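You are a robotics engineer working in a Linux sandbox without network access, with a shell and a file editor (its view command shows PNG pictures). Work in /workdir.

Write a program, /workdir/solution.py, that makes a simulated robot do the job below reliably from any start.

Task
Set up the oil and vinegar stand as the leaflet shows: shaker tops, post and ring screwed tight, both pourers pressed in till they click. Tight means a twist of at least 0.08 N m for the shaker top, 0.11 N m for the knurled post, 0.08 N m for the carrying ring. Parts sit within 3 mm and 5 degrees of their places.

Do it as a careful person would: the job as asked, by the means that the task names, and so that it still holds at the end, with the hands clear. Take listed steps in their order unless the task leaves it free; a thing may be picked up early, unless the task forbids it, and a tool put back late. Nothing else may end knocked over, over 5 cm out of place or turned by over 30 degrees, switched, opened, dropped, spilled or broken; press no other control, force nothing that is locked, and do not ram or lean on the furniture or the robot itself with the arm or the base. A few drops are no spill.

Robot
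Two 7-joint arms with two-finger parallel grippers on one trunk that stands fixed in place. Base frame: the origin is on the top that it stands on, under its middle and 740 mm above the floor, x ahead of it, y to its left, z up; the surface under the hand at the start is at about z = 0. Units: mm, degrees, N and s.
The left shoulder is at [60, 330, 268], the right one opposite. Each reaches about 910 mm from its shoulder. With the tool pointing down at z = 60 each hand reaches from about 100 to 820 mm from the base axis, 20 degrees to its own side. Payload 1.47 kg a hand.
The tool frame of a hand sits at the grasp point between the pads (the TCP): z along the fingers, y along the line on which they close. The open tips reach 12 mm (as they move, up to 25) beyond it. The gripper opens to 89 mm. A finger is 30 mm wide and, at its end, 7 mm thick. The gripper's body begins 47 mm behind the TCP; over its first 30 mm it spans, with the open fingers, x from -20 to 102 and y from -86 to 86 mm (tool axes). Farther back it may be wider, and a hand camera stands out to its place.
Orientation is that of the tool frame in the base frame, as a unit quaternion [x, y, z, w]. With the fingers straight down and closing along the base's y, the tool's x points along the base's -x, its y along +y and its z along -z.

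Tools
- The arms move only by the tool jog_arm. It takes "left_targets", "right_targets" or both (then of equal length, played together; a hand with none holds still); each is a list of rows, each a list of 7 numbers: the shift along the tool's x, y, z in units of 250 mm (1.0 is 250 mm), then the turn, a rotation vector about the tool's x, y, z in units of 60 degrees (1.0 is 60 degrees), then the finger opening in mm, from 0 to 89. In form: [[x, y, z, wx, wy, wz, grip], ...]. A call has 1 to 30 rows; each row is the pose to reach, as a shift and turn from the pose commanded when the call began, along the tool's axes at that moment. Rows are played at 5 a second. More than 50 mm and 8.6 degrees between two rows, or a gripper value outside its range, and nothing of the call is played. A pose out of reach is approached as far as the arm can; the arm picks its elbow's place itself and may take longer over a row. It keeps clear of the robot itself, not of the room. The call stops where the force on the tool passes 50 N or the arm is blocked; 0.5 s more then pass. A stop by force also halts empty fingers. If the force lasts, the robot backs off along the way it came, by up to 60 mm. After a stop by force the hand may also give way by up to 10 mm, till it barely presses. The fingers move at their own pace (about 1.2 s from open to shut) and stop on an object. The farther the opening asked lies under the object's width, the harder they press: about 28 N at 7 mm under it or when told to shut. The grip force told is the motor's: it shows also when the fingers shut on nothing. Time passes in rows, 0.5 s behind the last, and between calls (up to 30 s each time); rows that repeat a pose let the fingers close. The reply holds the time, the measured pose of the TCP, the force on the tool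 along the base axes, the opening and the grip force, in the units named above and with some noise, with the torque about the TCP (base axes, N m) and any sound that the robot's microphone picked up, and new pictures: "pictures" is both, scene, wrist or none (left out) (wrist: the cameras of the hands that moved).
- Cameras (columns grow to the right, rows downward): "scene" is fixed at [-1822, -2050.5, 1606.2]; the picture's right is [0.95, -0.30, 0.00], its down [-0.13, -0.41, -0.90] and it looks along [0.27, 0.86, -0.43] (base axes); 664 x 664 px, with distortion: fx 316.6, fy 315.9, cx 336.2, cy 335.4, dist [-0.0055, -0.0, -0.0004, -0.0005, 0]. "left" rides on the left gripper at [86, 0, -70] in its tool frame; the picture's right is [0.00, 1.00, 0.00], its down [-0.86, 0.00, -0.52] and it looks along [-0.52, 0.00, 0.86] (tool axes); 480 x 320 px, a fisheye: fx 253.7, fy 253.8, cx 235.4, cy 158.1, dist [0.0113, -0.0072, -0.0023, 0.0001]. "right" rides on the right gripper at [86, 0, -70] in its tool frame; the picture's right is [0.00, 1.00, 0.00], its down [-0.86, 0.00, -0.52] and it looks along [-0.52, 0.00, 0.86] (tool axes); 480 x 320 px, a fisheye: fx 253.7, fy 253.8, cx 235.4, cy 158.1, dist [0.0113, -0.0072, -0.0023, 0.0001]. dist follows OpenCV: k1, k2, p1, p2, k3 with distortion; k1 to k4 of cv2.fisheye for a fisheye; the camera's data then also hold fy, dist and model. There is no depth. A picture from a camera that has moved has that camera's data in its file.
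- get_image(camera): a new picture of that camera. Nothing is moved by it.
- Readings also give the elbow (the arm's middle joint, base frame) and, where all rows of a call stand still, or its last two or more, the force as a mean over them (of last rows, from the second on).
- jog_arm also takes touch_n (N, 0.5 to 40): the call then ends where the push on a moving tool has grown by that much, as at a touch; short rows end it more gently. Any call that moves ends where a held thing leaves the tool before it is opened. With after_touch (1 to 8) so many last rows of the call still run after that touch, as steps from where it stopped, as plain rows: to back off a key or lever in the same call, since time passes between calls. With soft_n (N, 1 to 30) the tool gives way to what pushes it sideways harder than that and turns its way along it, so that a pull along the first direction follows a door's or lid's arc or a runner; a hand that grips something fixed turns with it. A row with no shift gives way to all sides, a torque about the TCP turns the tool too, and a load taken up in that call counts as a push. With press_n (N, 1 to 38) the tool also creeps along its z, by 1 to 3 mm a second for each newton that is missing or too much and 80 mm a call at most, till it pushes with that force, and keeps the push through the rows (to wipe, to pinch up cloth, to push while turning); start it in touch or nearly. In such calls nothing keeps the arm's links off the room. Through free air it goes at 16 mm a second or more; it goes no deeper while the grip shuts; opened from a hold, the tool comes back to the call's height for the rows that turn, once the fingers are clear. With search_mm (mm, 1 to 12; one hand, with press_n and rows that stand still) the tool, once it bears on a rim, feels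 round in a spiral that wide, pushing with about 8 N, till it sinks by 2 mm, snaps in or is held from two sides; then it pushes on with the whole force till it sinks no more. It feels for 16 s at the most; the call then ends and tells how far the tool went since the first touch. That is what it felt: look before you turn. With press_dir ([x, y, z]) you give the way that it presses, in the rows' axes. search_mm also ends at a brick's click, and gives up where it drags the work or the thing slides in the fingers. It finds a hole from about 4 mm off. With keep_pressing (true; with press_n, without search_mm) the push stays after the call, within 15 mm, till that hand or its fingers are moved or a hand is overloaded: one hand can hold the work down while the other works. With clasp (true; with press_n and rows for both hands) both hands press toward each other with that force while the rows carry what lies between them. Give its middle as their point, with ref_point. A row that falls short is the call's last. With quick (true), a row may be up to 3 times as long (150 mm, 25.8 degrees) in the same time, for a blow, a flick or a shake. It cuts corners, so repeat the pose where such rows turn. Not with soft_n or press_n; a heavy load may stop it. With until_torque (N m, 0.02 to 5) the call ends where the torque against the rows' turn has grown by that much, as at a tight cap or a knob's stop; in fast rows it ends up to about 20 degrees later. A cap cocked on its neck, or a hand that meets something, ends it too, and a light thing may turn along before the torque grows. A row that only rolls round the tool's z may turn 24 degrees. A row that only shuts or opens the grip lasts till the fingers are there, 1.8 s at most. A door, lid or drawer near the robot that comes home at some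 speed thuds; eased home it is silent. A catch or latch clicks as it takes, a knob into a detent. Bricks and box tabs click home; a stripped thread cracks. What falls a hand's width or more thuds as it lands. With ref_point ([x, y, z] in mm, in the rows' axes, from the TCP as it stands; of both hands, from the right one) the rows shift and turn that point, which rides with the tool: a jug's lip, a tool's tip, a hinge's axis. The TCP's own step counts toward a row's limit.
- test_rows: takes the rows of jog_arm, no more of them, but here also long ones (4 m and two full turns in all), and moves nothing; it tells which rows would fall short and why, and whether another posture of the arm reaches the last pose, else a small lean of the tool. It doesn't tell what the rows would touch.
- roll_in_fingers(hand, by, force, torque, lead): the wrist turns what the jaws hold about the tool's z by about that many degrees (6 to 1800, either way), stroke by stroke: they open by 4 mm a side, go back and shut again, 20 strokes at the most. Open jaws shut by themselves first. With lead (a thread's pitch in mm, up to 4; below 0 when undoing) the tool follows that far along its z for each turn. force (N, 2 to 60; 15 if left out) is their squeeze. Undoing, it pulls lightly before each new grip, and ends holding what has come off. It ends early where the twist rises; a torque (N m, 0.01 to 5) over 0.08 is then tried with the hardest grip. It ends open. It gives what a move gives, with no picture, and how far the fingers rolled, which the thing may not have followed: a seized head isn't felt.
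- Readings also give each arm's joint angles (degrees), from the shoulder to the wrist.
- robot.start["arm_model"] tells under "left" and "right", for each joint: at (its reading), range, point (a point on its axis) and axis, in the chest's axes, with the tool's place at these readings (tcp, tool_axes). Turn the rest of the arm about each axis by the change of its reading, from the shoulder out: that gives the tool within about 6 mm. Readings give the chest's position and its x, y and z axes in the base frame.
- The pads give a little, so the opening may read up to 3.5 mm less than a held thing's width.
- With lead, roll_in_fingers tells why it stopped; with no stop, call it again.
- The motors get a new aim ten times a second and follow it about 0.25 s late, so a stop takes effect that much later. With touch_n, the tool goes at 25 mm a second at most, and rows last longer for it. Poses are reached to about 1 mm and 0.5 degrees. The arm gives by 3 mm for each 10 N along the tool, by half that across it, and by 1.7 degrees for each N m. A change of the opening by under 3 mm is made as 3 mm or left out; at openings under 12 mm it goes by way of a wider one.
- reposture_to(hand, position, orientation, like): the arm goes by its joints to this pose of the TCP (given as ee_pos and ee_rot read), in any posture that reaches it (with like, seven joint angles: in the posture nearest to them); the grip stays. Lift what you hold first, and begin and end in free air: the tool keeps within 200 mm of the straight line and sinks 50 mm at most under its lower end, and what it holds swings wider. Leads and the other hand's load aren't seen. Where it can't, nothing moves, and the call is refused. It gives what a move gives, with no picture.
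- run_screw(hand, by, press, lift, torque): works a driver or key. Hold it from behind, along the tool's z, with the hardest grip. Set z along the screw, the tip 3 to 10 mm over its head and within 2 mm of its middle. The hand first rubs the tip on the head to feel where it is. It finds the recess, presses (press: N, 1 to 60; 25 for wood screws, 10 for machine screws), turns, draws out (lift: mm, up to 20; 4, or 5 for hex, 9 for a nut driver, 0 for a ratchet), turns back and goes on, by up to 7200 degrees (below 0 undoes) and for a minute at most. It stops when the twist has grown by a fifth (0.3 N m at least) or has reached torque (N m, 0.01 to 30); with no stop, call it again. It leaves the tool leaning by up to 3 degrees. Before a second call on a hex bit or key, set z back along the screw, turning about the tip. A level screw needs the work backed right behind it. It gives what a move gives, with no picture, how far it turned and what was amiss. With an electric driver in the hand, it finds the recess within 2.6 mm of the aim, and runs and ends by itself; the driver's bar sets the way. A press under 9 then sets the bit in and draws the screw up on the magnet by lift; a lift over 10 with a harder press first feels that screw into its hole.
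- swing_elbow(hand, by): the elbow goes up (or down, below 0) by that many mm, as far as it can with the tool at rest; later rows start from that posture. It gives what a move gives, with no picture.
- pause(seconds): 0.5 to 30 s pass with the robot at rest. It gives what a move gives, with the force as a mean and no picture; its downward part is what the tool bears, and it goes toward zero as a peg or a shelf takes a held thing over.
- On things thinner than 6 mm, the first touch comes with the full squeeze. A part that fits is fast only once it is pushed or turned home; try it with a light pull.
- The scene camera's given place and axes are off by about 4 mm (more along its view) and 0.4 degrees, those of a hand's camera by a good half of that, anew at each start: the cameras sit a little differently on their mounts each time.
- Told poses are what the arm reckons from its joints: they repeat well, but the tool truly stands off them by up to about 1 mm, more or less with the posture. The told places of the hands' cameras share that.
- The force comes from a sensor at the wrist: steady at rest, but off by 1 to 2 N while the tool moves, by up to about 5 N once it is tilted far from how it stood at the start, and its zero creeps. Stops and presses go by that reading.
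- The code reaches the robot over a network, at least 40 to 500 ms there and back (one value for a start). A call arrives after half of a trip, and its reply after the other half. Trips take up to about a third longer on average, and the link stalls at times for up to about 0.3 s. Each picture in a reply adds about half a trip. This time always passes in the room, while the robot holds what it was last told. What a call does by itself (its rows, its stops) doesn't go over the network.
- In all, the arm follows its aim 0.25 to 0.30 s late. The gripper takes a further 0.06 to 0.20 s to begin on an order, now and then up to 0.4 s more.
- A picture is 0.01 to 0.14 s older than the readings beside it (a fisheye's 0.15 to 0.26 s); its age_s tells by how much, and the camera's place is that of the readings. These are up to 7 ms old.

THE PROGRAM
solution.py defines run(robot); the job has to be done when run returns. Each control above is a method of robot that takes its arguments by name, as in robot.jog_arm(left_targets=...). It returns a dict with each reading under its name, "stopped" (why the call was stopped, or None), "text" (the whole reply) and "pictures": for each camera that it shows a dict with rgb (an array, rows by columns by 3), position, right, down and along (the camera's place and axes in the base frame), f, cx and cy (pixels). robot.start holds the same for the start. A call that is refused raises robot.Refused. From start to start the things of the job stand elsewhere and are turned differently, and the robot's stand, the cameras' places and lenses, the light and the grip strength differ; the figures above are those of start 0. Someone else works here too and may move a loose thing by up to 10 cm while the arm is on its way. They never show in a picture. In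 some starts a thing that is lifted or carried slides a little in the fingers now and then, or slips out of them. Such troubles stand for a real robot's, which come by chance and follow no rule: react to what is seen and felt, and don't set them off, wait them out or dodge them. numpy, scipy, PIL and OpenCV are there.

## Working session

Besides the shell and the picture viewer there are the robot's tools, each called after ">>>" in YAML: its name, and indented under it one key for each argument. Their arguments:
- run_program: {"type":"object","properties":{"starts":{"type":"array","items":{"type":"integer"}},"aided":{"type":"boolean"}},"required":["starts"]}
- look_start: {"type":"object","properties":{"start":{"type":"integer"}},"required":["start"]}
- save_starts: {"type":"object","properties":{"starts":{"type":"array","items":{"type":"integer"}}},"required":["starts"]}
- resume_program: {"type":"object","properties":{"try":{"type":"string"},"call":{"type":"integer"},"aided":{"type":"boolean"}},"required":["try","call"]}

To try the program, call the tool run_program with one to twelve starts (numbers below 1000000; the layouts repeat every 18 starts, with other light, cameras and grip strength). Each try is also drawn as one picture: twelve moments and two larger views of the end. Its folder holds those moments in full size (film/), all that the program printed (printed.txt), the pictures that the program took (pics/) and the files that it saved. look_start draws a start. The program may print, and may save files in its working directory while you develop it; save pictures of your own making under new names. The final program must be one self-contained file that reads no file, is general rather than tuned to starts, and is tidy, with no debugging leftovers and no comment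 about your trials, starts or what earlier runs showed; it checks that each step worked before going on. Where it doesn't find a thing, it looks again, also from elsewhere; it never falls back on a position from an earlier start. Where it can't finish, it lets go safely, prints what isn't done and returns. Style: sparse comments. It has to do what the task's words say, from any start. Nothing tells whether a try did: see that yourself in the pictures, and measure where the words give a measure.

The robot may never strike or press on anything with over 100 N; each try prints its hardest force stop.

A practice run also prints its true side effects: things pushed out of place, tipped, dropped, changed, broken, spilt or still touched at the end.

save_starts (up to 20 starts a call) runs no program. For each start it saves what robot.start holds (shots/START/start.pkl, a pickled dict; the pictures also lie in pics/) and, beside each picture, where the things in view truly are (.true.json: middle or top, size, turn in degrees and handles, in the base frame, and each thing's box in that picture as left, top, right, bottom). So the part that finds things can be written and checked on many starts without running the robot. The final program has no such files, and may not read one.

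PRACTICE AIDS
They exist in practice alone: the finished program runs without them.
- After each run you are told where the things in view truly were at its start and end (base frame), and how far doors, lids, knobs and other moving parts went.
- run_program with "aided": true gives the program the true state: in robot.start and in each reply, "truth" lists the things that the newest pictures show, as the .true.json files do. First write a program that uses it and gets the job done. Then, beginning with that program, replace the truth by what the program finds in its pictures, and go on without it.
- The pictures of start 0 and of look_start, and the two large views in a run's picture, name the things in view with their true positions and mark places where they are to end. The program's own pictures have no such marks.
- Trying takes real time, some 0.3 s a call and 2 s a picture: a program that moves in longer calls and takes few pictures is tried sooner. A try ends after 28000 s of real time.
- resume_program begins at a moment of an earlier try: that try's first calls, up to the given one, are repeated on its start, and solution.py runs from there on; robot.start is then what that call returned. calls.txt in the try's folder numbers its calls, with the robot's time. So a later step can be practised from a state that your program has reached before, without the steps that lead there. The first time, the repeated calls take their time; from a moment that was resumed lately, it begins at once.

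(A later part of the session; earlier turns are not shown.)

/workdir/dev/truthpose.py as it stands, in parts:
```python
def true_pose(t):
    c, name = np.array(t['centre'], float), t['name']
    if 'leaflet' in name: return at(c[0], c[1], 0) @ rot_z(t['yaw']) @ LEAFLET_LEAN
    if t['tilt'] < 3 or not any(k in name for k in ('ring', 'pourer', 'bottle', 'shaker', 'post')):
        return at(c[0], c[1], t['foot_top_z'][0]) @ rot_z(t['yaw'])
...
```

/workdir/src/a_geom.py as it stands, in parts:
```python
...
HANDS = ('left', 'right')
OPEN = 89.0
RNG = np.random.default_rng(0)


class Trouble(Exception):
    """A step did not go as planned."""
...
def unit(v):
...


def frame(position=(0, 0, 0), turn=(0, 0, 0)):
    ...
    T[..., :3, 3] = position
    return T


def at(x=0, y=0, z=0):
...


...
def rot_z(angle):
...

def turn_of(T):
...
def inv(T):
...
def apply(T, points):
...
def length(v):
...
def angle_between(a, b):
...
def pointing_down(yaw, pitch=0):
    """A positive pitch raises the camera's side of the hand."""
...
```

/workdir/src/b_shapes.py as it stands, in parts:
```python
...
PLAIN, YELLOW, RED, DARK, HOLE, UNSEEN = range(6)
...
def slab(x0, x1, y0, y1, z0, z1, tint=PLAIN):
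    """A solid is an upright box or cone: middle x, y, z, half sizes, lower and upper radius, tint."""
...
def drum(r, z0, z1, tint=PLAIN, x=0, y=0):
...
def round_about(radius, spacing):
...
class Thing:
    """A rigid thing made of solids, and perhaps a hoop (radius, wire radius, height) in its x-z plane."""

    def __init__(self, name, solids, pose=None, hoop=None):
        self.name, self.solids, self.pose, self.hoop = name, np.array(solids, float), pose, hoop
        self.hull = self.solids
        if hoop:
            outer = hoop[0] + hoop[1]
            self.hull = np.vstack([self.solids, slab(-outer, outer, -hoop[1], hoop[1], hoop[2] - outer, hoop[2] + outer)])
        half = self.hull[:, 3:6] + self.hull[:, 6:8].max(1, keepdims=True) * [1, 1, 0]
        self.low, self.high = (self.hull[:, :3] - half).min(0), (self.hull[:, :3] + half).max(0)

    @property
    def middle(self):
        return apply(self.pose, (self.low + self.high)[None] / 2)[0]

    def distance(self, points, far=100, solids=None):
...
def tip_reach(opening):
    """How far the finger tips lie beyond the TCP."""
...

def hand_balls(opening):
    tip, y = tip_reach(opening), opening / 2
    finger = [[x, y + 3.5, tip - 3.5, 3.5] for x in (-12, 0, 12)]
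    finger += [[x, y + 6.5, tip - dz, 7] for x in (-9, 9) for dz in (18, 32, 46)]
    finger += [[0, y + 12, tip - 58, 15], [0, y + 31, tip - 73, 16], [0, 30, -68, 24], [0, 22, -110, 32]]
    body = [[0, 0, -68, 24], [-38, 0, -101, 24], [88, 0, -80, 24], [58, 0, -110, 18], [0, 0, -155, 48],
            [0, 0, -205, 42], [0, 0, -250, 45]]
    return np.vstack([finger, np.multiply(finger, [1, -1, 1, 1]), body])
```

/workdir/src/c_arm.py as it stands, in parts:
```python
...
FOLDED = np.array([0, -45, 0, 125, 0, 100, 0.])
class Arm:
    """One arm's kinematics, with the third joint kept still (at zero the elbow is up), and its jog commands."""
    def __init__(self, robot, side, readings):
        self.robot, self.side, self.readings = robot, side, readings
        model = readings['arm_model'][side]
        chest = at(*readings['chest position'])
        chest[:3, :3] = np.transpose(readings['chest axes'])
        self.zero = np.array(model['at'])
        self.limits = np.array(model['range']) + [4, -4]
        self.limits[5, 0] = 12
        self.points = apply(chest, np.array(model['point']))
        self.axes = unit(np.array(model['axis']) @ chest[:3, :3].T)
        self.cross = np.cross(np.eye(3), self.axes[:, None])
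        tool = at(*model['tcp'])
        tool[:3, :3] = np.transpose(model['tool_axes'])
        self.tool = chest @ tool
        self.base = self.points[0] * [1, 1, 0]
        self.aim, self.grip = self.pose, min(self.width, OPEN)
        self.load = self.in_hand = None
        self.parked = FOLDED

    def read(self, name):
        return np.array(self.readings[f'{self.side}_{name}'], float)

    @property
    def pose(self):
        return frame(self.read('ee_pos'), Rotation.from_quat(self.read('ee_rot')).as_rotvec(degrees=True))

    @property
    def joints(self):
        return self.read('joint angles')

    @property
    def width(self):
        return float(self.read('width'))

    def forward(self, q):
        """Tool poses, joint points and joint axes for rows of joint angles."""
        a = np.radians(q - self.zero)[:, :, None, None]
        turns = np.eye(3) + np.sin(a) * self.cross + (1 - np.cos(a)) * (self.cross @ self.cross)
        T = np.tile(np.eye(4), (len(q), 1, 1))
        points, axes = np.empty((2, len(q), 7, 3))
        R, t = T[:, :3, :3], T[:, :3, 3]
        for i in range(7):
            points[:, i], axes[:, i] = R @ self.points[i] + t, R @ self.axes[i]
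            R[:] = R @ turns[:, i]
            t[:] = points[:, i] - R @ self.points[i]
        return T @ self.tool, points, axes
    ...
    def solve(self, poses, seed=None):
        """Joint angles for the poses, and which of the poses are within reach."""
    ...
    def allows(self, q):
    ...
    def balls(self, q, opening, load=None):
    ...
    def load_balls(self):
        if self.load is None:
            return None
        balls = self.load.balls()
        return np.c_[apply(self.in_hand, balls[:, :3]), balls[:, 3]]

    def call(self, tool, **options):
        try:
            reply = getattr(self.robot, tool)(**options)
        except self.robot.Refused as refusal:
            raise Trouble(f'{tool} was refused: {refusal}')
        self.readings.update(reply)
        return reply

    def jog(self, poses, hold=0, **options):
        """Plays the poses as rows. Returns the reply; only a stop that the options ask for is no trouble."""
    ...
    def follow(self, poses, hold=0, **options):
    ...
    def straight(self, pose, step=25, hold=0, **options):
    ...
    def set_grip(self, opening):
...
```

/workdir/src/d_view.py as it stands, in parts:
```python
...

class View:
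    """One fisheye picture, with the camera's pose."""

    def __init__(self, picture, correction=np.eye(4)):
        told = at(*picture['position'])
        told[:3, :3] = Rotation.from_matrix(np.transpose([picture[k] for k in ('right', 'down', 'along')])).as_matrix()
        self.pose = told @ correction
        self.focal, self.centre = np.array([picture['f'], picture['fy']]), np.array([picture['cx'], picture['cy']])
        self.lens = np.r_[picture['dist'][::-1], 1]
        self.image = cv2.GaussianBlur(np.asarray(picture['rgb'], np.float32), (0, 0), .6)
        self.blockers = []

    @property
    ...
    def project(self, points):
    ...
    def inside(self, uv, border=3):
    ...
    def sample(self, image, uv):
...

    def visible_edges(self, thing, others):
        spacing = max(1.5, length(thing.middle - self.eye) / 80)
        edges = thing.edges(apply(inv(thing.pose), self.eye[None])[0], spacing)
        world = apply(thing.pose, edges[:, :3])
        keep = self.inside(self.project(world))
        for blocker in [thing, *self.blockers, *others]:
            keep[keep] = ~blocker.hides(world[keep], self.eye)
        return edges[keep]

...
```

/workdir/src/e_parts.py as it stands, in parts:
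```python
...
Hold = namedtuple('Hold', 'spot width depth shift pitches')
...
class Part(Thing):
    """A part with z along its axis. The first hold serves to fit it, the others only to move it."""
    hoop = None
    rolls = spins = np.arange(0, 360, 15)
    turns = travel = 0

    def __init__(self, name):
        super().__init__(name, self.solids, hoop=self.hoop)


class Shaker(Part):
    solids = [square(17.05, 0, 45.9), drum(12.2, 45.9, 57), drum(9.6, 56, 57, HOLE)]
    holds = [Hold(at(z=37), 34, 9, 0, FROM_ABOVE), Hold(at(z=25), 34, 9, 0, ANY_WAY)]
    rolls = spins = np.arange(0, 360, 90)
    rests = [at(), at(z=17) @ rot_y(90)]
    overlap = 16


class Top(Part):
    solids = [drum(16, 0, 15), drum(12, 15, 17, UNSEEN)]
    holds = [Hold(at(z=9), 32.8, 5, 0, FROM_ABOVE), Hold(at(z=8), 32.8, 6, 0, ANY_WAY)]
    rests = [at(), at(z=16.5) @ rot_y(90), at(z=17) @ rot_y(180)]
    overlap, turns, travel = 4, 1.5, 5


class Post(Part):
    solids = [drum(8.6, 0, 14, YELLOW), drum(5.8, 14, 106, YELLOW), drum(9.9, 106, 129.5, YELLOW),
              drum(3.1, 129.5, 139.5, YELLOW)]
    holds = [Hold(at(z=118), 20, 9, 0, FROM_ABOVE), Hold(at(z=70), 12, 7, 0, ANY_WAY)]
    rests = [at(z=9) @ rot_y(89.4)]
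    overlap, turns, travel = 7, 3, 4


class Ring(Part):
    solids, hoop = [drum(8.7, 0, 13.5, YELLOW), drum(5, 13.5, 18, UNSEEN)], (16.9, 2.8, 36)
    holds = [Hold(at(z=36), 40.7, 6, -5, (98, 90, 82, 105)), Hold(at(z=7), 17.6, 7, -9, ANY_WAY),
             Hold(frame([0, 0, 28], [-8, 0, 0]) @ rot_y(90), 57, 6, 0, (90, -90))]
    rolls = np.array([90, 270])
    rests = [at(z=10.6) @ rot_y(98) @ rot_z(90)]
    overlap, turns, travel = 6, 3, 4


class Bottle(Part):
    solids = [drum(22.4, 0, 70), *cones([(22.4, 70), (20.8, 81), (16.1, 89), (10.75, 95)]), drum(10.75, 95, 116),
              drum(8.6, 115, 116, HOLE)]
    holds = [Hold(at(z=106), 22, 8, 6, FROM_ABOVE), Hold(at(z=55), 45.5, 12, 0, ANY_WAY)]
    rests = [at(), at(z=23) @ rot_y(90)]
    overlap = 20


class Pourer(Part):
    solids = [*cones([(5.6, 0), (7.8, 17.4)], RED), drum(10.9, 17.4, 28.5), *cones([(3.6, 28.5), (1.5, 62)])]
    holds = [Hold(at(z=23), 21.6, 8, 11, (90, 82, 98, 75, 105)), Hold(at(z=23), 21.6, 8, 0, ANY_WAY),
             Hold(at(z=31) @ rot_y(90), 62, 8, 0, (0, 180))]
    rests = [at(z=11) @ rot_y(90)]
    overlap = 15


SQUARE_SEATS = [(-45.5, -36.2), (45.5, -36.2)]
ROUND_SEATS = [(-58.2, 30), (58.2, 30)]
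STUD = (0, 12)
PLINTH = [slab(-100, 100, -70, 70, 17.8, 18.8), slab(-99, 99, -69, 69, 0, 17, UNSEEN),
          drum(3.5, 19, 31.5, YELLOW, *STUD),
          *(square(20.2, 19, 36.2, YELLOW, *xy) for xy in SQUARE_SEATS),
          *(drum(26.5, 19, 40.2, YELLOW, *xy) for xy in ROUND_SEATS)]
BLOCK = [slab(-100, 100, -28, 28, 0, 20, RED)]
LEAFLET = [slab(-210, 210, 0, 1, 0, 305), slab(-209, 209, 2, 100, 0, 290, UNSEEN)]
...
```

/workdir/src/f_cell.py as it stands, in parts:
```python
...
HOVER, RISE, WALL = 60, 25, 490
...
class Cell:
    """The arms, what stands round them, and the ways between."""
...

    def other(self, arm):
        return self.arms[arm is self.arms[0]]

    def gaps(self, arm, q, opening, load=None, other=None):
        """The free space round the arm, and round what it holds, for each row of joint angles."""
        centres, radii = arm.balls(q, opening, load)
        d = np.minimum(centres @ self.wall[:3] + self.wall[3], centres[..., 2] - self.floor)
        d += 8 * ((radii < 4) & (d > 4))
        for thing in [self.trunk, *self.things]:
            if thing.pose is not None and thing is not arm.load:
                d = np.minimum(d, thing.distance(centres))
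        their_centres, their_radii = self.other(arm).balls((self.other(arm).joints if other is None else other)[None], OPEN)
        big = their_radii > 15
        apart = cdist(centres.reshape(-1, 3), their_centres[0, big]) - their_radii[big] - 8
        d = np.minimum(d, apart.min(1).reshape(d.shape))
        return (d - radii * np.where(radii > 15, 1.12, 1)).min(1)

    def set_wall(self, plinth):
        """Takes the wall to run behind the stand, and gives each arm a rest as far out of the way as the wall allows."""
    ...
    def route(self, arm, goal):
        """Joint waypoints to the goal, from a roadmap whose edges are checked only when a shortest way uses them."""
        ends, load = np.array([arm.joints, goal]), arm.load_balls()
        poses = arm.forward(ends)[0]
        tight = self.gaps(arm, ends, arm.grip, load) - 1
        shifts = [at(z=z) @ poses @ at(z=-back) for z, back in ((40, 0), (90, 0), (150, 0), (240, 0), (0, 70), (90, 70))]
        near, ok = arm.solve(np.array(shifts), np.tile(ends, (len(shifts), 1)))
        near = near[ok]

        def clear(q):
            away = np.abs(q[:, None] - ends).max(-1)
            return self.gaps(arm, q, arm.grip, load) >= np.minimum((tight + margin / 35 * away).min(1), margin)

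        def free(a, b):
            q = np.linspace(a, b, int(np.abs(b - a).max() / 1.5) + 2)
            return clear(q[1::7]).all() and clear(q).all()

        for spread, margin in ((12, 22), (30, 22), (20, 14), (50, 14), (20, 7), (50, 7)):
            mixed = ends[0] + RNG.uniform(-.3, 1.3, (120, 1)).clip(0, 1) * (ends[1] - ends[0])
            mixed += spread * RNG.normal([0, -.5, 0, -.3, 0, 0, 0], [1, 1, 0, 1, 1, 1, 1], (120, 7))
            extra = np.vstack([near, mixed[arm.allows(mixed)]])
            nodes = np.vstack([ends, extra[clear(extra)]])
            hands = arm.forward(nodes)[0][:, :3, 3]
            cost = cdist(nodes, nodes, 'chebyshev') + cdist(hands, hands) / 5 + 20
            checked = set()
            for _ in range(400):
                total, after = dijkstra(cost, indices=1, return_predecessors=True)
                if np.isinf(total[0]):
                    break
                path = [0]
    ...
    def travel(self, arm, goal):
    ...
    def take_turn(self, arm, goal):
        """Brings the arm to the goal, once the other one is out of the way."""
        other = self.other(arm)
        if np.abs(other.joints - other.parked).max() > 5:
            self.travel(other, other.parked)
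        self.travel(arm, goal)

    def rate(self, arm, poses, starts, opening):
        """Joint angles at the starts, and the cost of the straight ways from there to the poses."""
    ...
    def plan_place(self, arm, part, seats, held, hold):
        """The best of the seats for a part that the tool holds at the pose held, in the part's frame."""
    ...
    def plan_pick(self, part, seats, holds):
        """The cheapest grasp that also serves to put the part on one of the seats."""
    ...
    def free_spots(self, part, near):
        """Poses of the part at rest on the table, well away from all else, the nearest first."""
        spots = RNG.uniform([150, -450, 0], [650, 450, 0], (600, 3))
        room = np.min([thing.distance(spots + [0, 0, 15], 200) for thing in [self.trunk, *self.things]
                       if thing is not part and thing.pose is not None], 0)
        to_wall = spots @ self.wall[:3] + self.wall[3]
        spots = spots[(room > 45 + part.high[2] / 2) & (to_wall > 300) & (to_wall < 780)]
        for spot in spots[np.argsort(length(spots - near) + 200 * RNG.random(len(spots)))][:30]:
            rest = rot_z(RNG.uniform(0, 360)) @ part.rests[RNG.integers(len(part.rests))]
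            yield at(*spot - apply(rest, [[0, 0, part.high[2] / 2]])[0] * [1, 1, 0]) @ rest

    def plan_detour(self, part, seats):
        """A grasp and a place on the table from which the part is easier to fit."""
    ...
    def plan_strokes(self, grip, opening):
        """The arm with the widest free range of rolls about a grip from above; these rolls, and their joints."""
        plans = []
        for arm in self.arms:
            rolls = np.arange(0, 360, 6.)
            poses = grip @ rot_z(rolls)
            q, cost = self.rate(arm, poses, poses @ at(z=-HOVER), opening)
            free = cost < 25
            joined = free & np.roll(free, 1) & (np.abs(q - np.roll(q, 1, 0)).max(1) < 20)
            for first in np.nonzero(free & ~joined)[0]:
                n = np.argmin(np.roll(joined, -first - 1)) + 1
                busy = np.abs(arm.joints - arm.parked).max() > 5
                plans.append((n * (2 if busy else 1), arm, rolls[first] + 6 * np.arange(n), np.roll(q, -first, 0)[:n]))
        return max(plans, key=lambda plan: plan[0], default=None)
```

```bash
cd /workdir; python - <<'E'
p='/workdir/src/b_shapes.py'; s=open(p).read()
s=s.replace('''    """A rigid thing made of solids, and perhaps a hoop (radius, wire radius, height) in its x-z plane."""

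    def __init__(self, name, solids, pose=None, hoop=None):
        self.name, self.solids, self.pose, self.hoop = name, np.array(solids, float), pose, hoop
''','''    """A rigid thing made of solids, and perhaps a hoop (radius, wire radius, height) in its x-z plane.
    It may ride on a host. Its pose is None while it is not found."""
    host = hoop = None

    def __init__(self, name, solids, pose=None):
        self.name, self.solids, self.local, hoop = name, np.array(solids, float), pose, self.hoop
''')
s=s.replace('''    @property
    def middle(self):''','''    @property
    def pose(self):
        if self.host is None:
            return self.local
        return None if self.host.pose is None else self.host.pose @ self.local

    @pose.setter
    def pose(self, pose):
        self.local = pose if self.host is None else inv(self.host.pose) @ pose

    def ride_on(self, host):
        pose, self.host = self.pose, host
        self.pose = pose

    @property
    def middle(self):''')
s=s.replace('''def hand_balls(opening):''','''FINGER_ENDS = [slab(-14.75, 14.75, side * 44.9, side * 52.5, -6, 12, DARK) for side in (1, -1)]


def hand_solids(opening):
    tip, y = tip_reach(opening), opening / 2
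    return [slab(-22, 36, -50, 50, -120, -46)] + [solid for side in (1, -1) for solid in (
        slab(-16.5, 16.5, side * (y - .5), side * (y + 12), tip - 50, tip + 1),
        slab(-20, 20, side * (y + 1), side * (y + 44), tip - 110, tip - 42))]


def hand_balls(opening):''')
open(p,'w').write(s)

p='/workdir/src/e_parts.py'; s=open(p).read()
s=s.replace("    hoop = None\n    rolls = spins","    rolls = spins").replace("super().__init__(name, self.solids, hoop=self.hoop)","super().__init__(name, self.solids)\n        self.turned = 0")
s=s.replace("    turns = travel = 0\n","    turns = travel = 0\n    spills = False\n")
s=s.replace("    overlap = 16\n","    overlap, spills = 16, True\n").replace("    overlap = 20\n","    overlap, spills = 20, True\n").replace("    overlap = 15\n","    overlap, travel = 15, 1\n")
s=s.replace("    overlap, turns, travel = 4, 1.5, 5\n","    overlap, turns, travel, twist = 4, 1.5, 5, holds[0]\n")
s=s.replace("    overlap, turns, travel = 7, 3, 4\n","    overlap, turns, travel, twist = 7, 3, 4, holds[0]\n")
s=s.replace("    overlap, turns, travel = 6, 3, 4\n","    overlap, turns, travel, twist = 6, 3, 4, Hold(at(z=36), 6.5, 4, 0, ())\n")
open(p,'w').write(s)

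p='/workdir/src/c_arm.py'; s=open(p).read()
s=s.replace("        self.load = self.in_hand = None\n","        self.load = self.hold = None\n        self.heard = ''\n")
s=s.replace("apply(self.in_hand, balls[:, :3])","apply(self.load.local, balls[:, :3])")
s=s.replace("        self.readings.update(reply)\n","        self.readings.update(reply)\n        self.heard += str(reply.get('heard', ''))\n")
open(p,'w').write(s)

p='/workdir/src/d_view.py'; s=open(p).read()
a=s.index("class View:"); b=s.index("        self.focal, self.centre")
s=s[:a]+'''def told_pose(picture):
    pose = at(*picture['position'])
    pose[:3, :3] = Rotation.from_matrix(np.transpose([picture[k] for k in ('right', 'down', 'along')])).as_matrix()
    return pose


class View:
    """One fisheye picture, with the camera's pose and the things that stood in its way."""

    def __init__(self, picture, pose, blockers=()):
        self.pose, self.blockers = pose, blockers
'''+s[b:]
s=s.replace("        self.blockers = []\n","")
s=s.replace('''    def visible_edges(self''','''    def covered(self, things, grow=2):
        """The pixels that the things cover."""
        mask = np.zeros(self.image.shape[:2], np.uint8)
        for thing in things:
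            for points in apply(thing.pose, thing.shell):
                points = points[angle_between(points - self.eye, self.pose[:3, 2]) < 85]
                if len(points) > 2:
                    cv2.fillConvexPoly(mask, cv2.convexHull(np.rint(self.project(points)).astype(np.int32)), 1)
        return cv2.dilate(mask, np.ones((2 * grow + 1,) * 2, np.uint8)) > 0

    def visible_edges(self''')
open(p,'w').write(s)

p='/workdir/src/b_shapes.py'; s=open(p).read()
s=s.replace('''        self.low, self.high = (self.hull[:, :3] - half).min(0), (self.hull[:, :3] + half).max(0)
''','''        self.low, self.high = (self.hull[:, :3] - half).min(0), (self.hull[:, :3] + half).max(0)
        ring = round_about(16, 2 * np.pi)
        self.shell = np.array([np.vstack([
            s[:3] + ring * (s[6] + k * (s[7] - s[6])) + ring / np.abs(ring).max(1, keepdims=True) * s[3:6] + [0, 0, (2 * k - 1) * s[5]]
            for k in (0, .5, 1)]) for s in self.hull])
''')
open(p,'w').write(s)

p='/workdir/src/f_cell.py'; s=open(p).read()
s=s.replace("self.gaps(arm, ends, arm.grip, load)","self.gaps(arm, ends, arm.width, load)")
s=s.replace('''            return self.gaps(arm, q, arm.grip, load) >= np.minimum((tight + margin / 35 * away).min(1), margin)
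''','''            ok = self.gaps(arm, q, arm.width, load) >= np.minimum((tight + margin / 35 * away).min(1), margin)
            return ok & (arm.spill_angle(q) < arm.spill_angle(ends).max() + 20)
''')
s=s.replace('''            extra = np.vstack([near, mixed[arm.allows(mixed)]])
''','''            extra = np.vstack([near, arm.levelled(mixed[arm.allows(mixed)])])
''')
s=s.replace('''        if np.abs(other.joints - other.parked).max() > 5:
''','''        if other.load is None and np.abs(other.joints - other.parked).max() > 5:
''')
open(p,'w').write(s)
p='/workdir/src/c_arm.py'; s=open(p).read()
s=s.replace('''    def call(self''','''    def spill_angle(self, q):
        if self.load is None or not self.load.spills:
            return np.zeros(len(q))
        return angle_between((self.forward(q)[0] @ self.load.local)[:, :3, 2], UP)

    def levelled(self, q):
        """Postures near to these in which an open vessel in the hand stands upright."""
        if not self.spill_angle(q).any():
            return q
        poses = self.forward(q)[0]
        axis = (poses @ self.load.local)[:, :3, 2]
        righting = frame(turn=unit(np.cross(axis, UP)) * angle_between(axis, UP)[:, None])
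        poses[:, :3, :3] = (righting @ poses)[:, :3, :3]
        q, ok = self.solve(poses, q)
        return q[ok]

    def call(self''')
open(p,'w').write(s)
p='/workdir/src/a_geom.py'; s=open(p).read()
s=s.replace("OPEN = 89.0\n","OPEN = 89.0\nUP = np.array([0, 0, 1.])\n")
open(p,'w').write(s)
E
cat > src/h_sight.py <<'E'
# ---------------------------------------------------------------- looking

class Sight:
    """Takes pictures and keeps the poses of the cell's things up to date."""

    def __init__(self, cell):
        self.cell = cell
        self.told = {arm: inv(arm.pose) @ told_pose(cell.readings['pictures'][arm.side]) for arm in cell.arms}
        self.mounts, self.finger_views, self.last = {}, {arm: [] for arm in cell.arms}, {}
        for arm in cell.arms:
            self.take_in(arm, cell.readings['pictures'][arm.side])

    def calibrate(self, arm, picture):
        """Finds where the camera truly sits from the outline of the open fingers."""
        views, fingers = self.finger_views[arm], Thing('fingers', FINGER_ENDS, at())
        views.append(View(picture, self.told[arm]))
        fit(fingers, views, [2, 2, 3.5, .2, .2, .2], self.told[arm])
        self.mounts[arm] = inv(fingers.pose) @ self.told[arm]

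    def take_in(self, arm, picture):
        if arm not in self.mounts or arm.width > OPEN - 1 and len(self.finger_views[arm]) < 5:
            self.calibrate(arm, picture)
        blockers = [Thing('hand', hand_solids(arm.width), arm.pose), self.cell.trunk]
        for each in self.cell.arms:
            centres, radii = each.balls(each.joints[None], each.width)
            solids = [drum(r, z - r, z + r, PLAIN, x, y) for (x, y, z), r in zip(centres[0], radii)]
            blockers.append(Thing('arm', solids[:10] if each is arm else solids, at()))
        self.last[arm] = View(picture, arm.pose @ self.mounts[arm], blockers)
        return self.last[arm]

    def look(self, arm):
        arm.call('pause', seconds=.5)
        return self.take_in(arm, arm.robot.get_image(camera=arm.side)['pictures'][arm.side])

    def refit(self, thing, view, sigma, pivot=None):
        """Corrects the thing's pose from the picture, and tells whether it was seen there."""
        before = thing.pose
        support = fit(thing, [view], sigma, pivot, [other for other in self.cell.found() if other is not thing])
        if support < .4:
            thing.pose = before
        return support >= .4

    def best_view(self, need):
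        """The arm and joint angles that show the most of what is needed for the least travel."""
        cell, n, options = self.cell, 300, []
        loaded = [arm for arm in cell.arms if arm.load]
        for arm in loaded or cell.arms:
            if cell.wall[:3].any():
                places = SPOTS[RNG.choice(len(need), n, p=need / need.sum())] + RNG.normal([0, 0, 300], [130, 130, 60], (n, 3))
            else:
                places = RNG.uniform([270, -130, 350], [400, 130, 420], (n, 3))
            turns = pointing_down(0, RNG.uniform(-25, 0, n)) if not loaded else at(*-arm.pose[:3, 3]) @ arm.pose
            poses = frame(places) @ rot_z(RNG.uniform(0, 360, n)) @ turns
            q, ok = arm.solve(poses)
            ok[ok] = cell.gaps(arm, q[ok], OPEN, arm.load_balls(), cell.other(arm).parked) > 30
            view = self.last[arm]
            spots = apply(view.pose @ inv(poses[ok] @ self.mounts[arm]), SPOTS)
            gain = quality(view, spots, view.blockers[:1]) @ need
            effort = 120 + np.abs(q[ok] - arm.joints).max(1) + np.abs(cell.other(arm).joints - cell.other(arm).parked).max()
            options += zip(gain / effort, [arm] * n, q[ok])
        if not options:
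            raise Trouble('no place to look from')
        return max(options, key=lambda option: option[0])[1:]

    def search(self, centre, spread):
        """Looks from place to place, first round the centre, till all things are found."""
        cell, views = self.cell, []
        need = np.exp(-(length(SPOTS - centre * [1, 1, 0]) / spread) ** 2 / 2) + .01
        for _ in range(24):
            missing = [thing for thing in cell.things if thing.local is None]
            cell.floor = max([0] + [265 if thing.name == 'leaflet' else thing.high[2] for thing in missing])
            if not missing:
                return
            to_wall = SPOTS @ cell.wall[:3] + cell.wall[3]
            need *= np.where((to_wall > 100) & (to_wall < 1100), 1, .1)
            arm, joints = self.best_view(need)
            if arm.load is None and arm.grip < OPEN:
                arm.set_grip(OPEN)
            cell.take_turn(arm, joints)
            views.append(self.look(arm))
            need *= 1 - .8 * quality(views[-1], SPOTS, [*views[-1].blockers, *cell.found()])
            self.detect(views)
        raise Trouble('not found: ' + ', '.join(thing.name for thing in missing))


SPOTS = np.mgrid[20:900:40, -620:640:40, 0:1].reshape(3, -1).T


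def quality(view, points, things):
    """How well the view shows the points, from 0 to 1."""
    uv = view.project(points)
    hidden = view.sample(view.covered(things).astype(np.float32), uv.reshape(-1, len(SPOTS), 2)).reshape(uv.shape[:-1])
    return view.inside(uv, 12) * (1 - hidden) * np.clip((750 - length(points - view.eye)) / 350, .05, 1)


E
cat > src/j_job.py <<'E'
# ---------------------------------------------------------------- the job

TIGHT = .2


class Job:
    def __init__(self, robot):
        self.cell = Cell(robot)
        self.sight = Sight(self.cell)
        plinth = self.plinth = Thing('plinth', PLINTH)
        shakers, bottles = [Shaker('salt shaker'), Shaker('pepper shaker')], [Bottle('oil bottle'), Bottle('vinegar bottle')]
        post = Post('knurled post')
        self.steps = [*((shaker, plinth, at(*xy, 20)) for shaker, xy in zip(shakers, SQUARE_SEATS)),
                      *((Top('shaker top'), shaker, at(z=48)) for shaker in shakers),
                      (post, plinth, at(*STUD, 20)), (Ring('carrying ring'), post, at(z=130)),
                      *((bottle, plinth, at(*xy, 20)) for bottle, xy in zip(bottles, ROUND_SEATS)),
                      *((Pourer('pourer'), bottle, at(z=100)) for bottle in bottles)]
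        self.cell.things = [plinth, Thing('leaflet', LEAFLET), Thing('block', BLOCK), *(step[0] for step in self.steps)]
        self.lost_at = np.array([350., 0, 0]), 300

    def lose(self, thing):
        self.lost_at = thing.middle, 90
        thing.host = thing.local = None
        return Trouble(f'the {thing.name} is not where it was')

    def seats(self, part, host, seat):
        pose = host.pose @ seat
        pose[:3, :3] = self.plinth.pose[:3, :3] if not isinstance(part, Shaker) else pose[:3, :3]
        return pose @ rot_z(part.spins)

    def check_stand(self, view, host):
        if not self.sight.refit(self.plinth, view, [3, 3, .4, 0, 0, 2]):
            raise self.lose(self.plinth)
        if host is not self.plinth and not self.sight.refit(host, view, [.7, .7, 0, 0, 0, 1.5]):
            raise Trouble(f'the {host.name} is not seen in its place')

    def pick(self, part, plan):
        cell, arm, hold = self.cell, plan.arm, plan.hold
        held, before = inv(part.pose) @ plan.pose, part.middle
        arm.set_grip(plan.opening)
        cell.take_turn(arm, plan.joints)
        spin = 0 if part.pose[2, 2] > .9 and not isinstance(part, Shaker) else 6
        if not self.sight.refit(part, self.sight.look(arm), [4, 4, 0, 0, 0, spin]):
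            raise self.lose(part)
        pose = part.pose @ held
        if length(part.middle - before) > 12 or np.isinf(cell.rate(arm, pose[None], pose[None] @ at(z=-HOVER), plan.opening)[1][0]):
            return
        arm.straight(pose @ at(z=-HOVER + 15))
        if arm.straight(pose, step=5, touch_n=7)['stopped']:
            raise self.lose(part)
        arm.set_grip(0)
        if abs(arm.width - hold.width) > 3.5:
            raise self.lose(part)
        arm.load, arm.hold = part, hold
        part.ride_on(arm)
        part.local = inv(held)
        arm.straight(at(z=RISE) @ arm.aim)

    def bring_over(self, arm, seats):
        """Brings the part in the hand over one of the seats. Returns that seat and a picture from there."""
        part = arm.load
        plan = self.cell.plan_place(arm, part, seats, inv(part.local), arm.hold)
        if np.isinf(plan.cost):
            raise Trouble(f'the {part.name} cannot be put down with this grasp')
        seat = plan.pose @ part.local
        self.cell.take_turn(arm, plan.joints)
        view = self.sight.look(arm)
        self.sight.refit(part, view, [1.5, .3, 1.5, .5, 3, 1], arm.pose @ at(z=tip_reach(arm.width) - arm.hold.depth))
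        return seat, view

    def lower(self, arm, seat, entry):
        """Lowers the part onto the seat, slowly from the height entry on. Returns how far above the seat it stopped."""
        target = seat @ inv(arm.load.local)
        arm.straight(at(z=entry + 16) @ target)
        arm.straight(at(z=entry + 5) @ target, step=4)
        lag = (arm.aim - arm.pose)[:3, 3] * [1, 1, 0]
        if not arm.straight(at(*lag - 5 * UP) @ target, step=1.5, touch_n=5)['stopped']:
            raise Trouble(f'the {arm.load.name} met no seat')
        return arm.pose[2, 3] - target[2, 3]

    def let_go(self, arm, host, pose):
        part, arm.load = arm.load, None
        part.host = host
        part.pose = pose
        arm.set_grip(arm.hold.width + 10)
        arm.straight(arm.aim @ at(z=-HOVER))

    def put(self, arm, host, seat):
        part, start = arm.load, self.plinth.pose
        seats = self.seats(part, host, seat)
        chosen, view = self.bring_over(arm, seats)
        self.check_stand(view, host)
        chosen = self.seats(part, host, seat)[length((seats - chosen).reshape(-1, 16)).argmin()] @ at(z=part.travel)
        height = self.lower(arm, chosen, part.overlap)
        if height > 2.3:
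            arm.jog(arm.aim[None], hold=2, press_n=9, search_mm=4, press_dir=(-arm.aim[2, :3]).tolist())
            if (part.pose - chosen)[2, 3] > 2.3:
                raise Trouble(f'the {part.name} does not go in')
        if isinstance(part, Pourer):
            self.press(arm)
            chosen = chosen @ at(z=-part.travel)
        self.let_go(arm, host, chosen)
        self.check_seated(arm, part)

    def press(self, arm):
        start = arm.aim
        for depth in np.arange(1.2, 20, 1.2):
            if 'snap' in arm.heard:
                return
            if arm.read('wrist_force')[2] > 41:
                break
            arm.straight(at(z=-depth) @ start)
        raise Trouble('the pourer does not click')

    def check_seated(self, arm, part):
        view, meant = self.sight.look(arm), part.local
        self.check_stand(view, self.plinth)
        seen = self.sight.refit(part, view, [.7, .7, 2, 1, 1, 2], part.pose)
        off, part.local = inv(meant) @ part.local, meant
        if not seen or length(off[:3, 3]) > 2.8 or angle_between(off[:3, 2], UP) > 4:
            raise self.lose(part)

    def screw(self, part):
        cell, hold, ring = self.cell, part.twist, isinstance(part, Ring)
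        opening = 56 if ring else hold.width + 12
        from_above = hold.spot @ pointing_down(0) @ at(z=hold.depth - tip_reach(hold.width))
        arm, rolls, joints = cell.plan_strokes(part.pose @ from_above, opening)
        first = np.argmax(rolls % 180 == 0) if ring else 0
        arm.set_grip(opening)
        cell.take_turn(arm, joints[first])
        view = self.sight.look(arm)
        self.check_stand(view, self.plinth)
        if not self.sight.refit(part, view, [.7, .7, 0, 0, 0, 3 * ring]):
            raise self.lose(part)
        grip, roll, total = part.pose @ from_above, rolls[first], 360 * part.turns
        arm.straight(grip @ rot_z(roll) @ at(z=-30))
        if arm.straight(grip @ rot_z(roll), step=5, touch_n=7)['stopped']:
            raise Trouble(f'the hand met something at the {part.name}')
        while True:
            zero, idle = arm.read('wrist_force'), arm.read('wrist_torque')[2]
            arm.set_grip(0)
            if abs(arm.width - hold.width) > 3.5:
                raise self.lose(part)
            grip = at(*.1 * (arm.read('wrist_force') - zero) * [1, 1, 0]) @ grip
            span = rolls[-1] - roll
            fast = np.clip(total - 45 - part.turned, 0, span)
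            angles = np.r_[np.linspace(0, fast, int(fast / 22) + 2), np.linspace(fast, span, int((span - fast) / 4) + 2)]
            angles = np.unique(angles)[1:]
            sunk = (np.minimum(part.turned + angles, total) - min(part.turned, total)) * part.travel / total
            reply = arm.follow(grip @ rot_z(roll + angles) @ at(z=sunk), until_torque=TIGHT)
            done = (turn_of(inv(grip @ rot_z(roll)) @ arm.pose)[2] + 10) % 360 - 10
            twist, sunk = arm.read('wrist_torque')[2] - idle, np.interp(done, angles, sunk)
            part.turned += done
            part.local = part.local @ rot_z(-done) @ at(z=-sunk)
            grip = grip @ at(z=sunk)
            arm.set_grip(opening)
            if reply['stopped'] or part.turned > total + 400:
                break
            end, roll = roll + done, (rolls[0] + (roll + done - rolls[0]) % 180 if ring else rolls[0])
            arm.follow(grip @ rot_z(np.linspace(end, roll, int((end - roll) / 22) + 2)[1:]))
        arm.straight(arm.aim @ at(z=-HOVER))
        if twist < .14 or part.turned < total - 100:
            raise Trouble(f'the {part.name} is not tight')
        self.check_seated(arm, part)

    def advance(self, part, host, seat):
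        """Does the next thing that the part needs, and tells whether it is done."""
        cell = self.cell
        self.sight.search(*self.lost_at)
        if isinstance(part.host, Arm):
            arm = part.host
            if arm.hold is part.holds[0] and self.stops is None:
                arm.heard = ''
                self.put(arm, host, seat)
                return not part.turns
            stop, _ = self.bring_over(arm, self.stops)
            self.lower(arm, stop, 0)
            self.let_go(arm, None, stop)
        elif part.host is None:
            seats = self.seats(part, host, seat)
            plan, self.stops = cell.plan_pick(part, seats, part.holds[:1]), None
            if not plan:
                plan, self.stops = cell.plan_detour(part, seats)
            self.pick(part, plan)
        else:
            self.screw(part)
            return True
        return False

    def recover(self):
        for arm in self.cell.arms:
            arm.call('pause', seconds=1)
            if arm.load and abs(arm.width - arm.hold.width) > 4:
                self.lose(arm.load)
                arm.load = None
            if arm.load is None and arm.read('finger_force') > 5:
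                arm.set_grip(arm.width + 12)
            if self.cell.gaps(arm, arm.joints[None], arm.width, arm.load_balls())[0] < 15 or arm.pose[2, 3] < 150:
                arm.straight(at(z=RISE) @ arm.aim if arm.load else arm.aim @ at(z=-40))

    def fold_arms(self):
        for arm in self.cell.arms:
            arm.straight(at(z=max(0, 340 - arm.aim[2, 3])) @ arm.aim, step=40)
        self.cell.floor = 265
        for arm in self.cell.arms:
            self.cell.travel(arm, FOLDED)
            self.sight.look(arm)

    def run(self):
        self.fold_arms()
        for part, host, seat in self.steps:
            self.cell.doubt = 0
            for _ in range(16):
                try:
                    if self.advance(part, host, seat):
                        break
                except Trouble as trouble:
                    print(trouble)
                    self.cell.doubt += 2
                    self.recover()
            else:
                print('giving up at', part.name)
                break
        for arm in self.cell.arms:
            self.cell.travel(arm, arm.parked)


def run(robot):
    Job(robot).run()
E
python - <<'E'
p='/workdir/src/f_cell.py'; s=open(p).read()
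s=s.replace('''    def other(self, arm):''','''    def found(self):
        return [thing for thing in self.things if thing.pose is not None]

    def other(self, arm):''')
s=s.replace('''        for thing in [self.trunk, *self.things]:
            if thing.pose is not None and thing is not arm.load:''','''        for thing in [self.trunk, *self.found()]:
            if thing is not arm.load:''')
s=s.replace('''        room = np.min([thing.distance(spots + [0, 0, 15], 200) for thing in [self.trunk, *self.things]
                       if thing is not part and thing.pose is not None], 0)''','''        others = [thing for thing in [self.trunk, *self.found()] if thing is not part]
        room = np.min([thing.distance(spots + [0, 0, 15], 200) for thing in others], 0)''')
s=s.replace('''        return max(plans, key=lambda plan: plan[0], default=None)
''','''        if not plans:
            raise Trouble('no room to turn the hand')
        return max(plans, key=lambda plan: plan[0])[1:]
''')
open(p,'w').write(s)
E
cat > dev/aid.py <<'E'


# ======== dev aid
import pickle, time, traceback
np.set_printoptions(precision=1, suppress=True, linewidth=250)
TRUTH = []; NV = [0]; T0 = time.process_time()
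_call = Arm.call
def call(self, tool, **o):
    r = _call(self, tool, **o)
    extra = {k: v for k, v in r.items() if not k.startswith(('left_', 'right_', 'chest', 'stopped')) and k not in ('text', 'pictures', 'truth', 'clock')}
    if tool != 'pause':
        rows = o.get(self.side + '_targets', [])
        print(f"  {r['clock']:.0f} {self.side[0]} {tool[:3]}{len(rows) or ''}", {k: v for k, v in o.items() if k in ('touch_n', 'until_torque', 'search_mm')} or '', self.pose[:3, 3], 'q', np.round(self.joints).astype(int), 'w', self.width, 'F', self.read('wrist_force'), 'Tz %.2f' % self.read('wrist_torque')[2], (r['stopped'] or '')[:120], extra or '')
    return r
Arm.call = call
def look(self, arm):
    arm.call('pause', seconds=.5)
    r = arm.robot.get_image(camera=arm.side); p = r['pictures'][arm.side]
    TRUTH[:] = r.get('truth') or []
    v = self.take_in(arm, p); v.truth = list(TRUTH); NV[0] += 1; v.n = NV[0]
    import sys
    why = sys._getframe(1).f_code.co_name
    print('VIEW', v.n, why, arm.side, 'cpu %.0f' % (time.process_time() - T0))
    pickle.dump(dict(picture={**p, 'rgb': cv2.imencode('.png', p['rgb'])[1]}, pose=v.pose, tcp=arm.pose, side=arm.side, why=why, truth=v.truth, width=arm.width,
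                     blockers=[(b.name, b.solids, b.pose) for b in v.blockers], things=[(t.name, t.pose, getattr(t.host, 'name', getattr(t.host, 'side', None))) for t in self.cell.things]), open(f'v{v.n:03d}.pkl', 'wb'))
    return v
Sight.look = look
_fit = fit
def fit(thing, views, sigma, pivot=None, others=()):
    before = thing.pose; u = _fit(thing, views, sigma, pivot, others); d = thing.pose @ inv(before)
    if thing.name == 'fingers': print('    cal', round(u, 2), thing.pose[:3, 3]); return u
    if not QUIET[0]:
        ts = [t for t in getattr(views[-1], 'truth', []) if thing.name in t['name']]; msg = ''
        if ts:
            t = min(ts, key=lambda t: length(t['centre'] - thing.middle)); msg = f"truth {t['centre']} {t['yaw']} {t['tilt']} err {thing.middle - t['centre']}"
        print('    fit', thing.name, round(u, 2), 'moved', thing.pose[:3, 3] - before[:3, 3], turn_of(d), msg)
    return u
QUIET = [False]
_run = run
def run(robot):
    try: _run(robot)
    except Exception: print(traceback.format_exc())
    print('cpu', time.process_time() - T0)
E
cat > dev/aid_detect.py <<'E'


def detect(self, views):
    v = views[-1]
    for t in v.truth:
        if length(t['centre'] - v.eye) > (900 if 'leaflet' in t['name'] else 560): continue
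        pose = None
        for th in self.cell.things:
            if th.name in t['name'] and th.local is None and not any(o.name == th.name and length(o.middle - t['centre']) < 12 for o in self.cell.found()):
                th.pose = true_pose(t); print('  found', th.name, t['centre'], t['tilt'])
                if th.name == 'plinth' and not self.cell.wall[:3].any(): self.cell.set_wall(th.pose)
Sight.detect = detect
E
cat > dev/build.sh <<'E'
#!/bin/bash
cd /workdir; cat src/*.py > solution.py; for f in "$@"; do cat dev/$f.py >> solution.py; done; python -m py_compile solution.py && wc -l solution.py
E
chmod +x dev/build.sh; dev/build.sh aid truthpose aid_detect; python - <<'E'
exec(open('/workdir/solution.py').read())
st = pickle.load(open('/workdir/shots/3/start.pkl', 'rb'))
j = Job(type('R', (), dict(start=st, Refused=Exception))); j.cell.floor = 265
t=time.time(); print(j.sight.best_view(np.ones(len(SPOTS))), time.time()-t)
v = j.sight.last[j.cell.arms[0]]; m = v.covered(v.blockers); im = v.image.astype(np.uint8).copy(); im[m] = im[m] // 2 + [100, 0, 0]; cv2.imwrite('/tmp/m.png', cv2.resize(im[..., ::-1], None, fx=2, fy=2))
E
```

```text
1211 solution.py
    cal 0.63 [ 1.5 -0.  -1.5]
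    cal 0.56 [-1.7 -4.2 -0.4]
(<__main__.Arm object at 0x7f7984ef2510>, array([  54.5,   -6.8,    0. ,  106.1,   -4.3,   72.3, -153. ])) 0.0953669548034668
```

View /tmp/m.png

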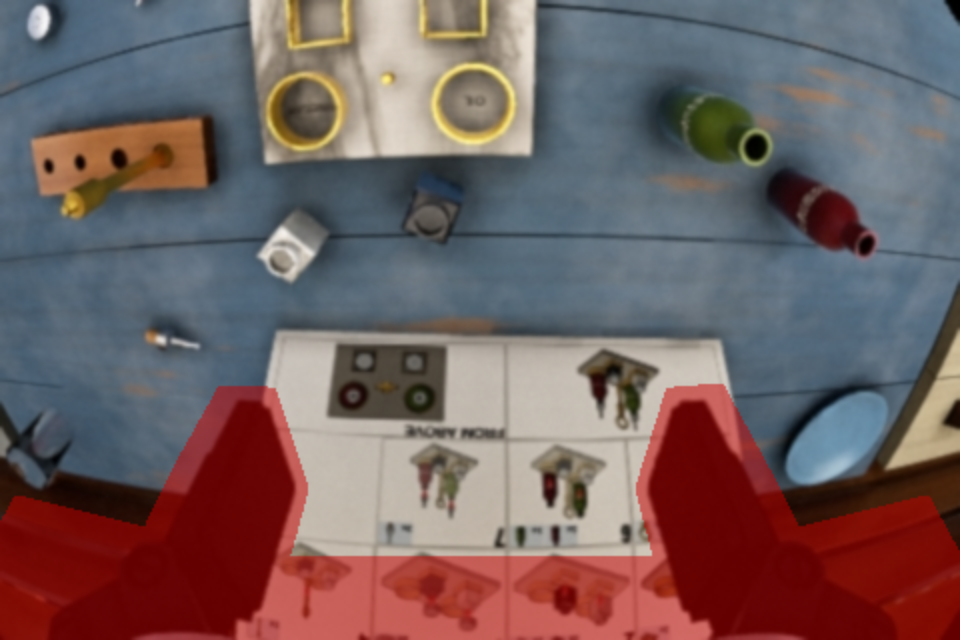

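```bash
cd /workdir; sed -i 's/slab(-22, 36, -50, 50, -120, -46)/slab(-22, 22, -50, 50, -120, -58)/' src/b_shapes.py; dev/build.sh aid truthpose aid_detect
```

```text
1211 solution.py
```

>>> run_program:
  starts: [3]
  aided: true

```text
start 3: the program ran to its end; ended at 406 s after 298 calls; force stops 0; side effects: none; picture: runs/019_start3/film.png
truly, at the start (base frame, mm): salt shaker middle [440.0, -34.0, 29.0], turned 135.0 degrees; pepper shaker middle [413.0, 78.0, 29.0], turned 157.0 degrees; oil bottle middle [339.0, 270.0, 58.0], turned 158.0 degrees; vinegar bottle middle [395.0, 381.0, 58.0], turned -55.0 degrees; shaker top middle [126.0, -165.0, 9.0], turned -25.0 degrees; shaker top middle [212.0, -271.0, 9.0], turned -120.0 degrees; knurled post middle [358.0, -142.0, 75.0], turned -94.0 degrees; carrying ring middle [172.0, -12.0, 7.0], turned 73.0 degrees; pourer middle [542.0, -191.0, 11.0], turned -102.0 degrees; pourer middle [210.0, -130.0, 11.0], turned 128.0 degrees; fittings block middle [353.0, -202.0, 10.0], turned -94.0 degrees; marble plinth middle [305.0, 50.0, 20.0], turned -90.0 degrees; leaflet middle [636.0, 133.0, 133.0], turned -92.0 degrees
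truly, at the end (base frame, mm): salt shaker middle [269.0, 95.0, 49.0], turned -179.0 degrees; pepper shaker middle [269.0, 5.0, 49.0], turned 180.0 degrees; oil bottle middle [339.0, 270.0, 58.0], turned 158.0 degrees; vinegar bottle middle [395.0, 381.0, 58.0], turned -55.0 degrees; shaker top middle [126.0, -165.0, 9.0], turned -25.0 degrees; shaker top middle [269.0, 95.0, 77.0], turned 105.0 degrees; knurled post middle [358.0, -142.0, 75.0], turned -94.0 degrees; carrying ring middle [172.0, -12.0, 7.0], turned 73.0 degrees; pourer middle [542.0, -191.0, 11.0], turned -102.0 degrees; pourer middle [210.0, -130.0, 11.0], turned 128.0 degrees; water glass middle [695.0, -470.0, 45.0], turned -65.0 degrees; meze plate middle [695.0, 570.0, 10.0], turned -115.0 degrees; fittings block middle [353.0, -202.0, 10.0], turned -94.0 degrees
0]}
  378 l jog1  [269.3  94.7  95.9] q [ 47 -17   2 158   0  38  55] w 44.8 F [-0.1  0.2  0.6] Tz 0.00  {"left joints allow a turn about the tool's z of": [280.0, -160.0]}
  379 l jog3  [269.3  94.6 156. ] q [ 46 -25   2 154   1  52  54] w 44.8 F [0.1 0.2 0.6] Tz 0.00  {"left joints allow a turn about the tool's z of": [280.0, -170.0]}
the shaker top is not tight
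  383 l jog1  [269.2  94.6 155.9] q [ 46 -25   2 154   1  52  54] w 44.8 F [0.  0.3 0.4] Tz 0.00  {"left joints allow a turn about the tool's z of": [280.0, -170.0]}
  385 r rep  [ 528.7 -412.7  361.4] q [ 20   0 -30  95   0  85   0] w 44.4 F [-0.3  0.  -0.3] Tz 0.00  
  388 l rep  [269.3  94.6 155.6] q [ 45 -25   4 154   2  52 156] w 44.8 F [0.1 0.2 0.3] Tz 0.00  
VIEW 30 screw left cpu 6
    fit plinth 0.95 moved [-0.5  0.2  0. ] [0. 0. 0.] truth [305.0, 50.0, 20.0] -90.0 0 err [-0.   0.1 -0.7]
    fit shaker top 0.76 moved [-0.   0.5  0. ] [0. 0. 0.] truth [269.0, 95.0, 77.0] 105.0 0 err [ 0.2  0.4 -1.3]
  390 l jog2  [269.1  94.9 125.7] q [ 44 -21   4 156   2  45 155] w 44.8 F [0.  0.4 0.5] Tz 0.00  {"left joints allow a turn about the tool's z of": [360.0, -60.0]}
  392 l jog6 {'touch_n': 7} [269.4  95.4  95.8] q [ 44 -17   5 158   2  38 155] w 44.8 F [-0.1  0.3  0.5] Tz -0.01  {"left joints allow a turn about the tool's z of": [360.0, -20.0]}
  393 l jog1  [269.1  95.2  95.4] q [ 44 -17   5 158   2  38 155] w 32.8 F [0.  0.2 0.6] Tz 0.00  {"left joints allow a turn about the tool's z of": [360.0, -20.0]}
  394 l jog7 {'until_torque': 0.2} [269.   95.1  95.4] q [ 44 -17   5 158   2  38 152] w 32.8 F [ 0.  -0.1  0.3] Tz -0.01 stopped in row 3 (left hand): the torque grew by the amount asked; the commanded pose is now the measured one {"left joints allow a turn about the tool's z of": [360.0, -30.0]}
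  396 l jog1  [269.   95.2  95.4] q [ 44 -17   5 158   2  38 152] w 44.8 F [-0.1  0.1  0.4] Tz 0.00  {"left joints allow a turn about the tool's z of": [360.0, -30.0]}
  397 l jog3  [268.5  95.7 155.5] q [ 43 -26   5 154   3  52 151] w 44.8 F [0.  0.3 0.3] Tz 0.00  {"left joints allow a turn about the tool's z of": [360.0, -70.0]}
the shaker top is not tight
giving up at shaker top
  402 l rep  [464.3 260.5 263.5] q [  7 -12   2 124   2  68  75] w 44.8 F [0.  0.  0.2] Tz 0.00  
  404 l rep  [473.3 568.1 361.6] q [-21   0  -9  95   0  85   0] w 44.8 F [ 0.   0.2 -0.1] Tz -0.01  
  406 r rep  [ 528.7 -412.7  361.4] q [ 20   0 -30  95   0  85   0] w 44.4 F [-0.2  0.1 -0.4] Tz -0.01  
cpu 6.365562917
```

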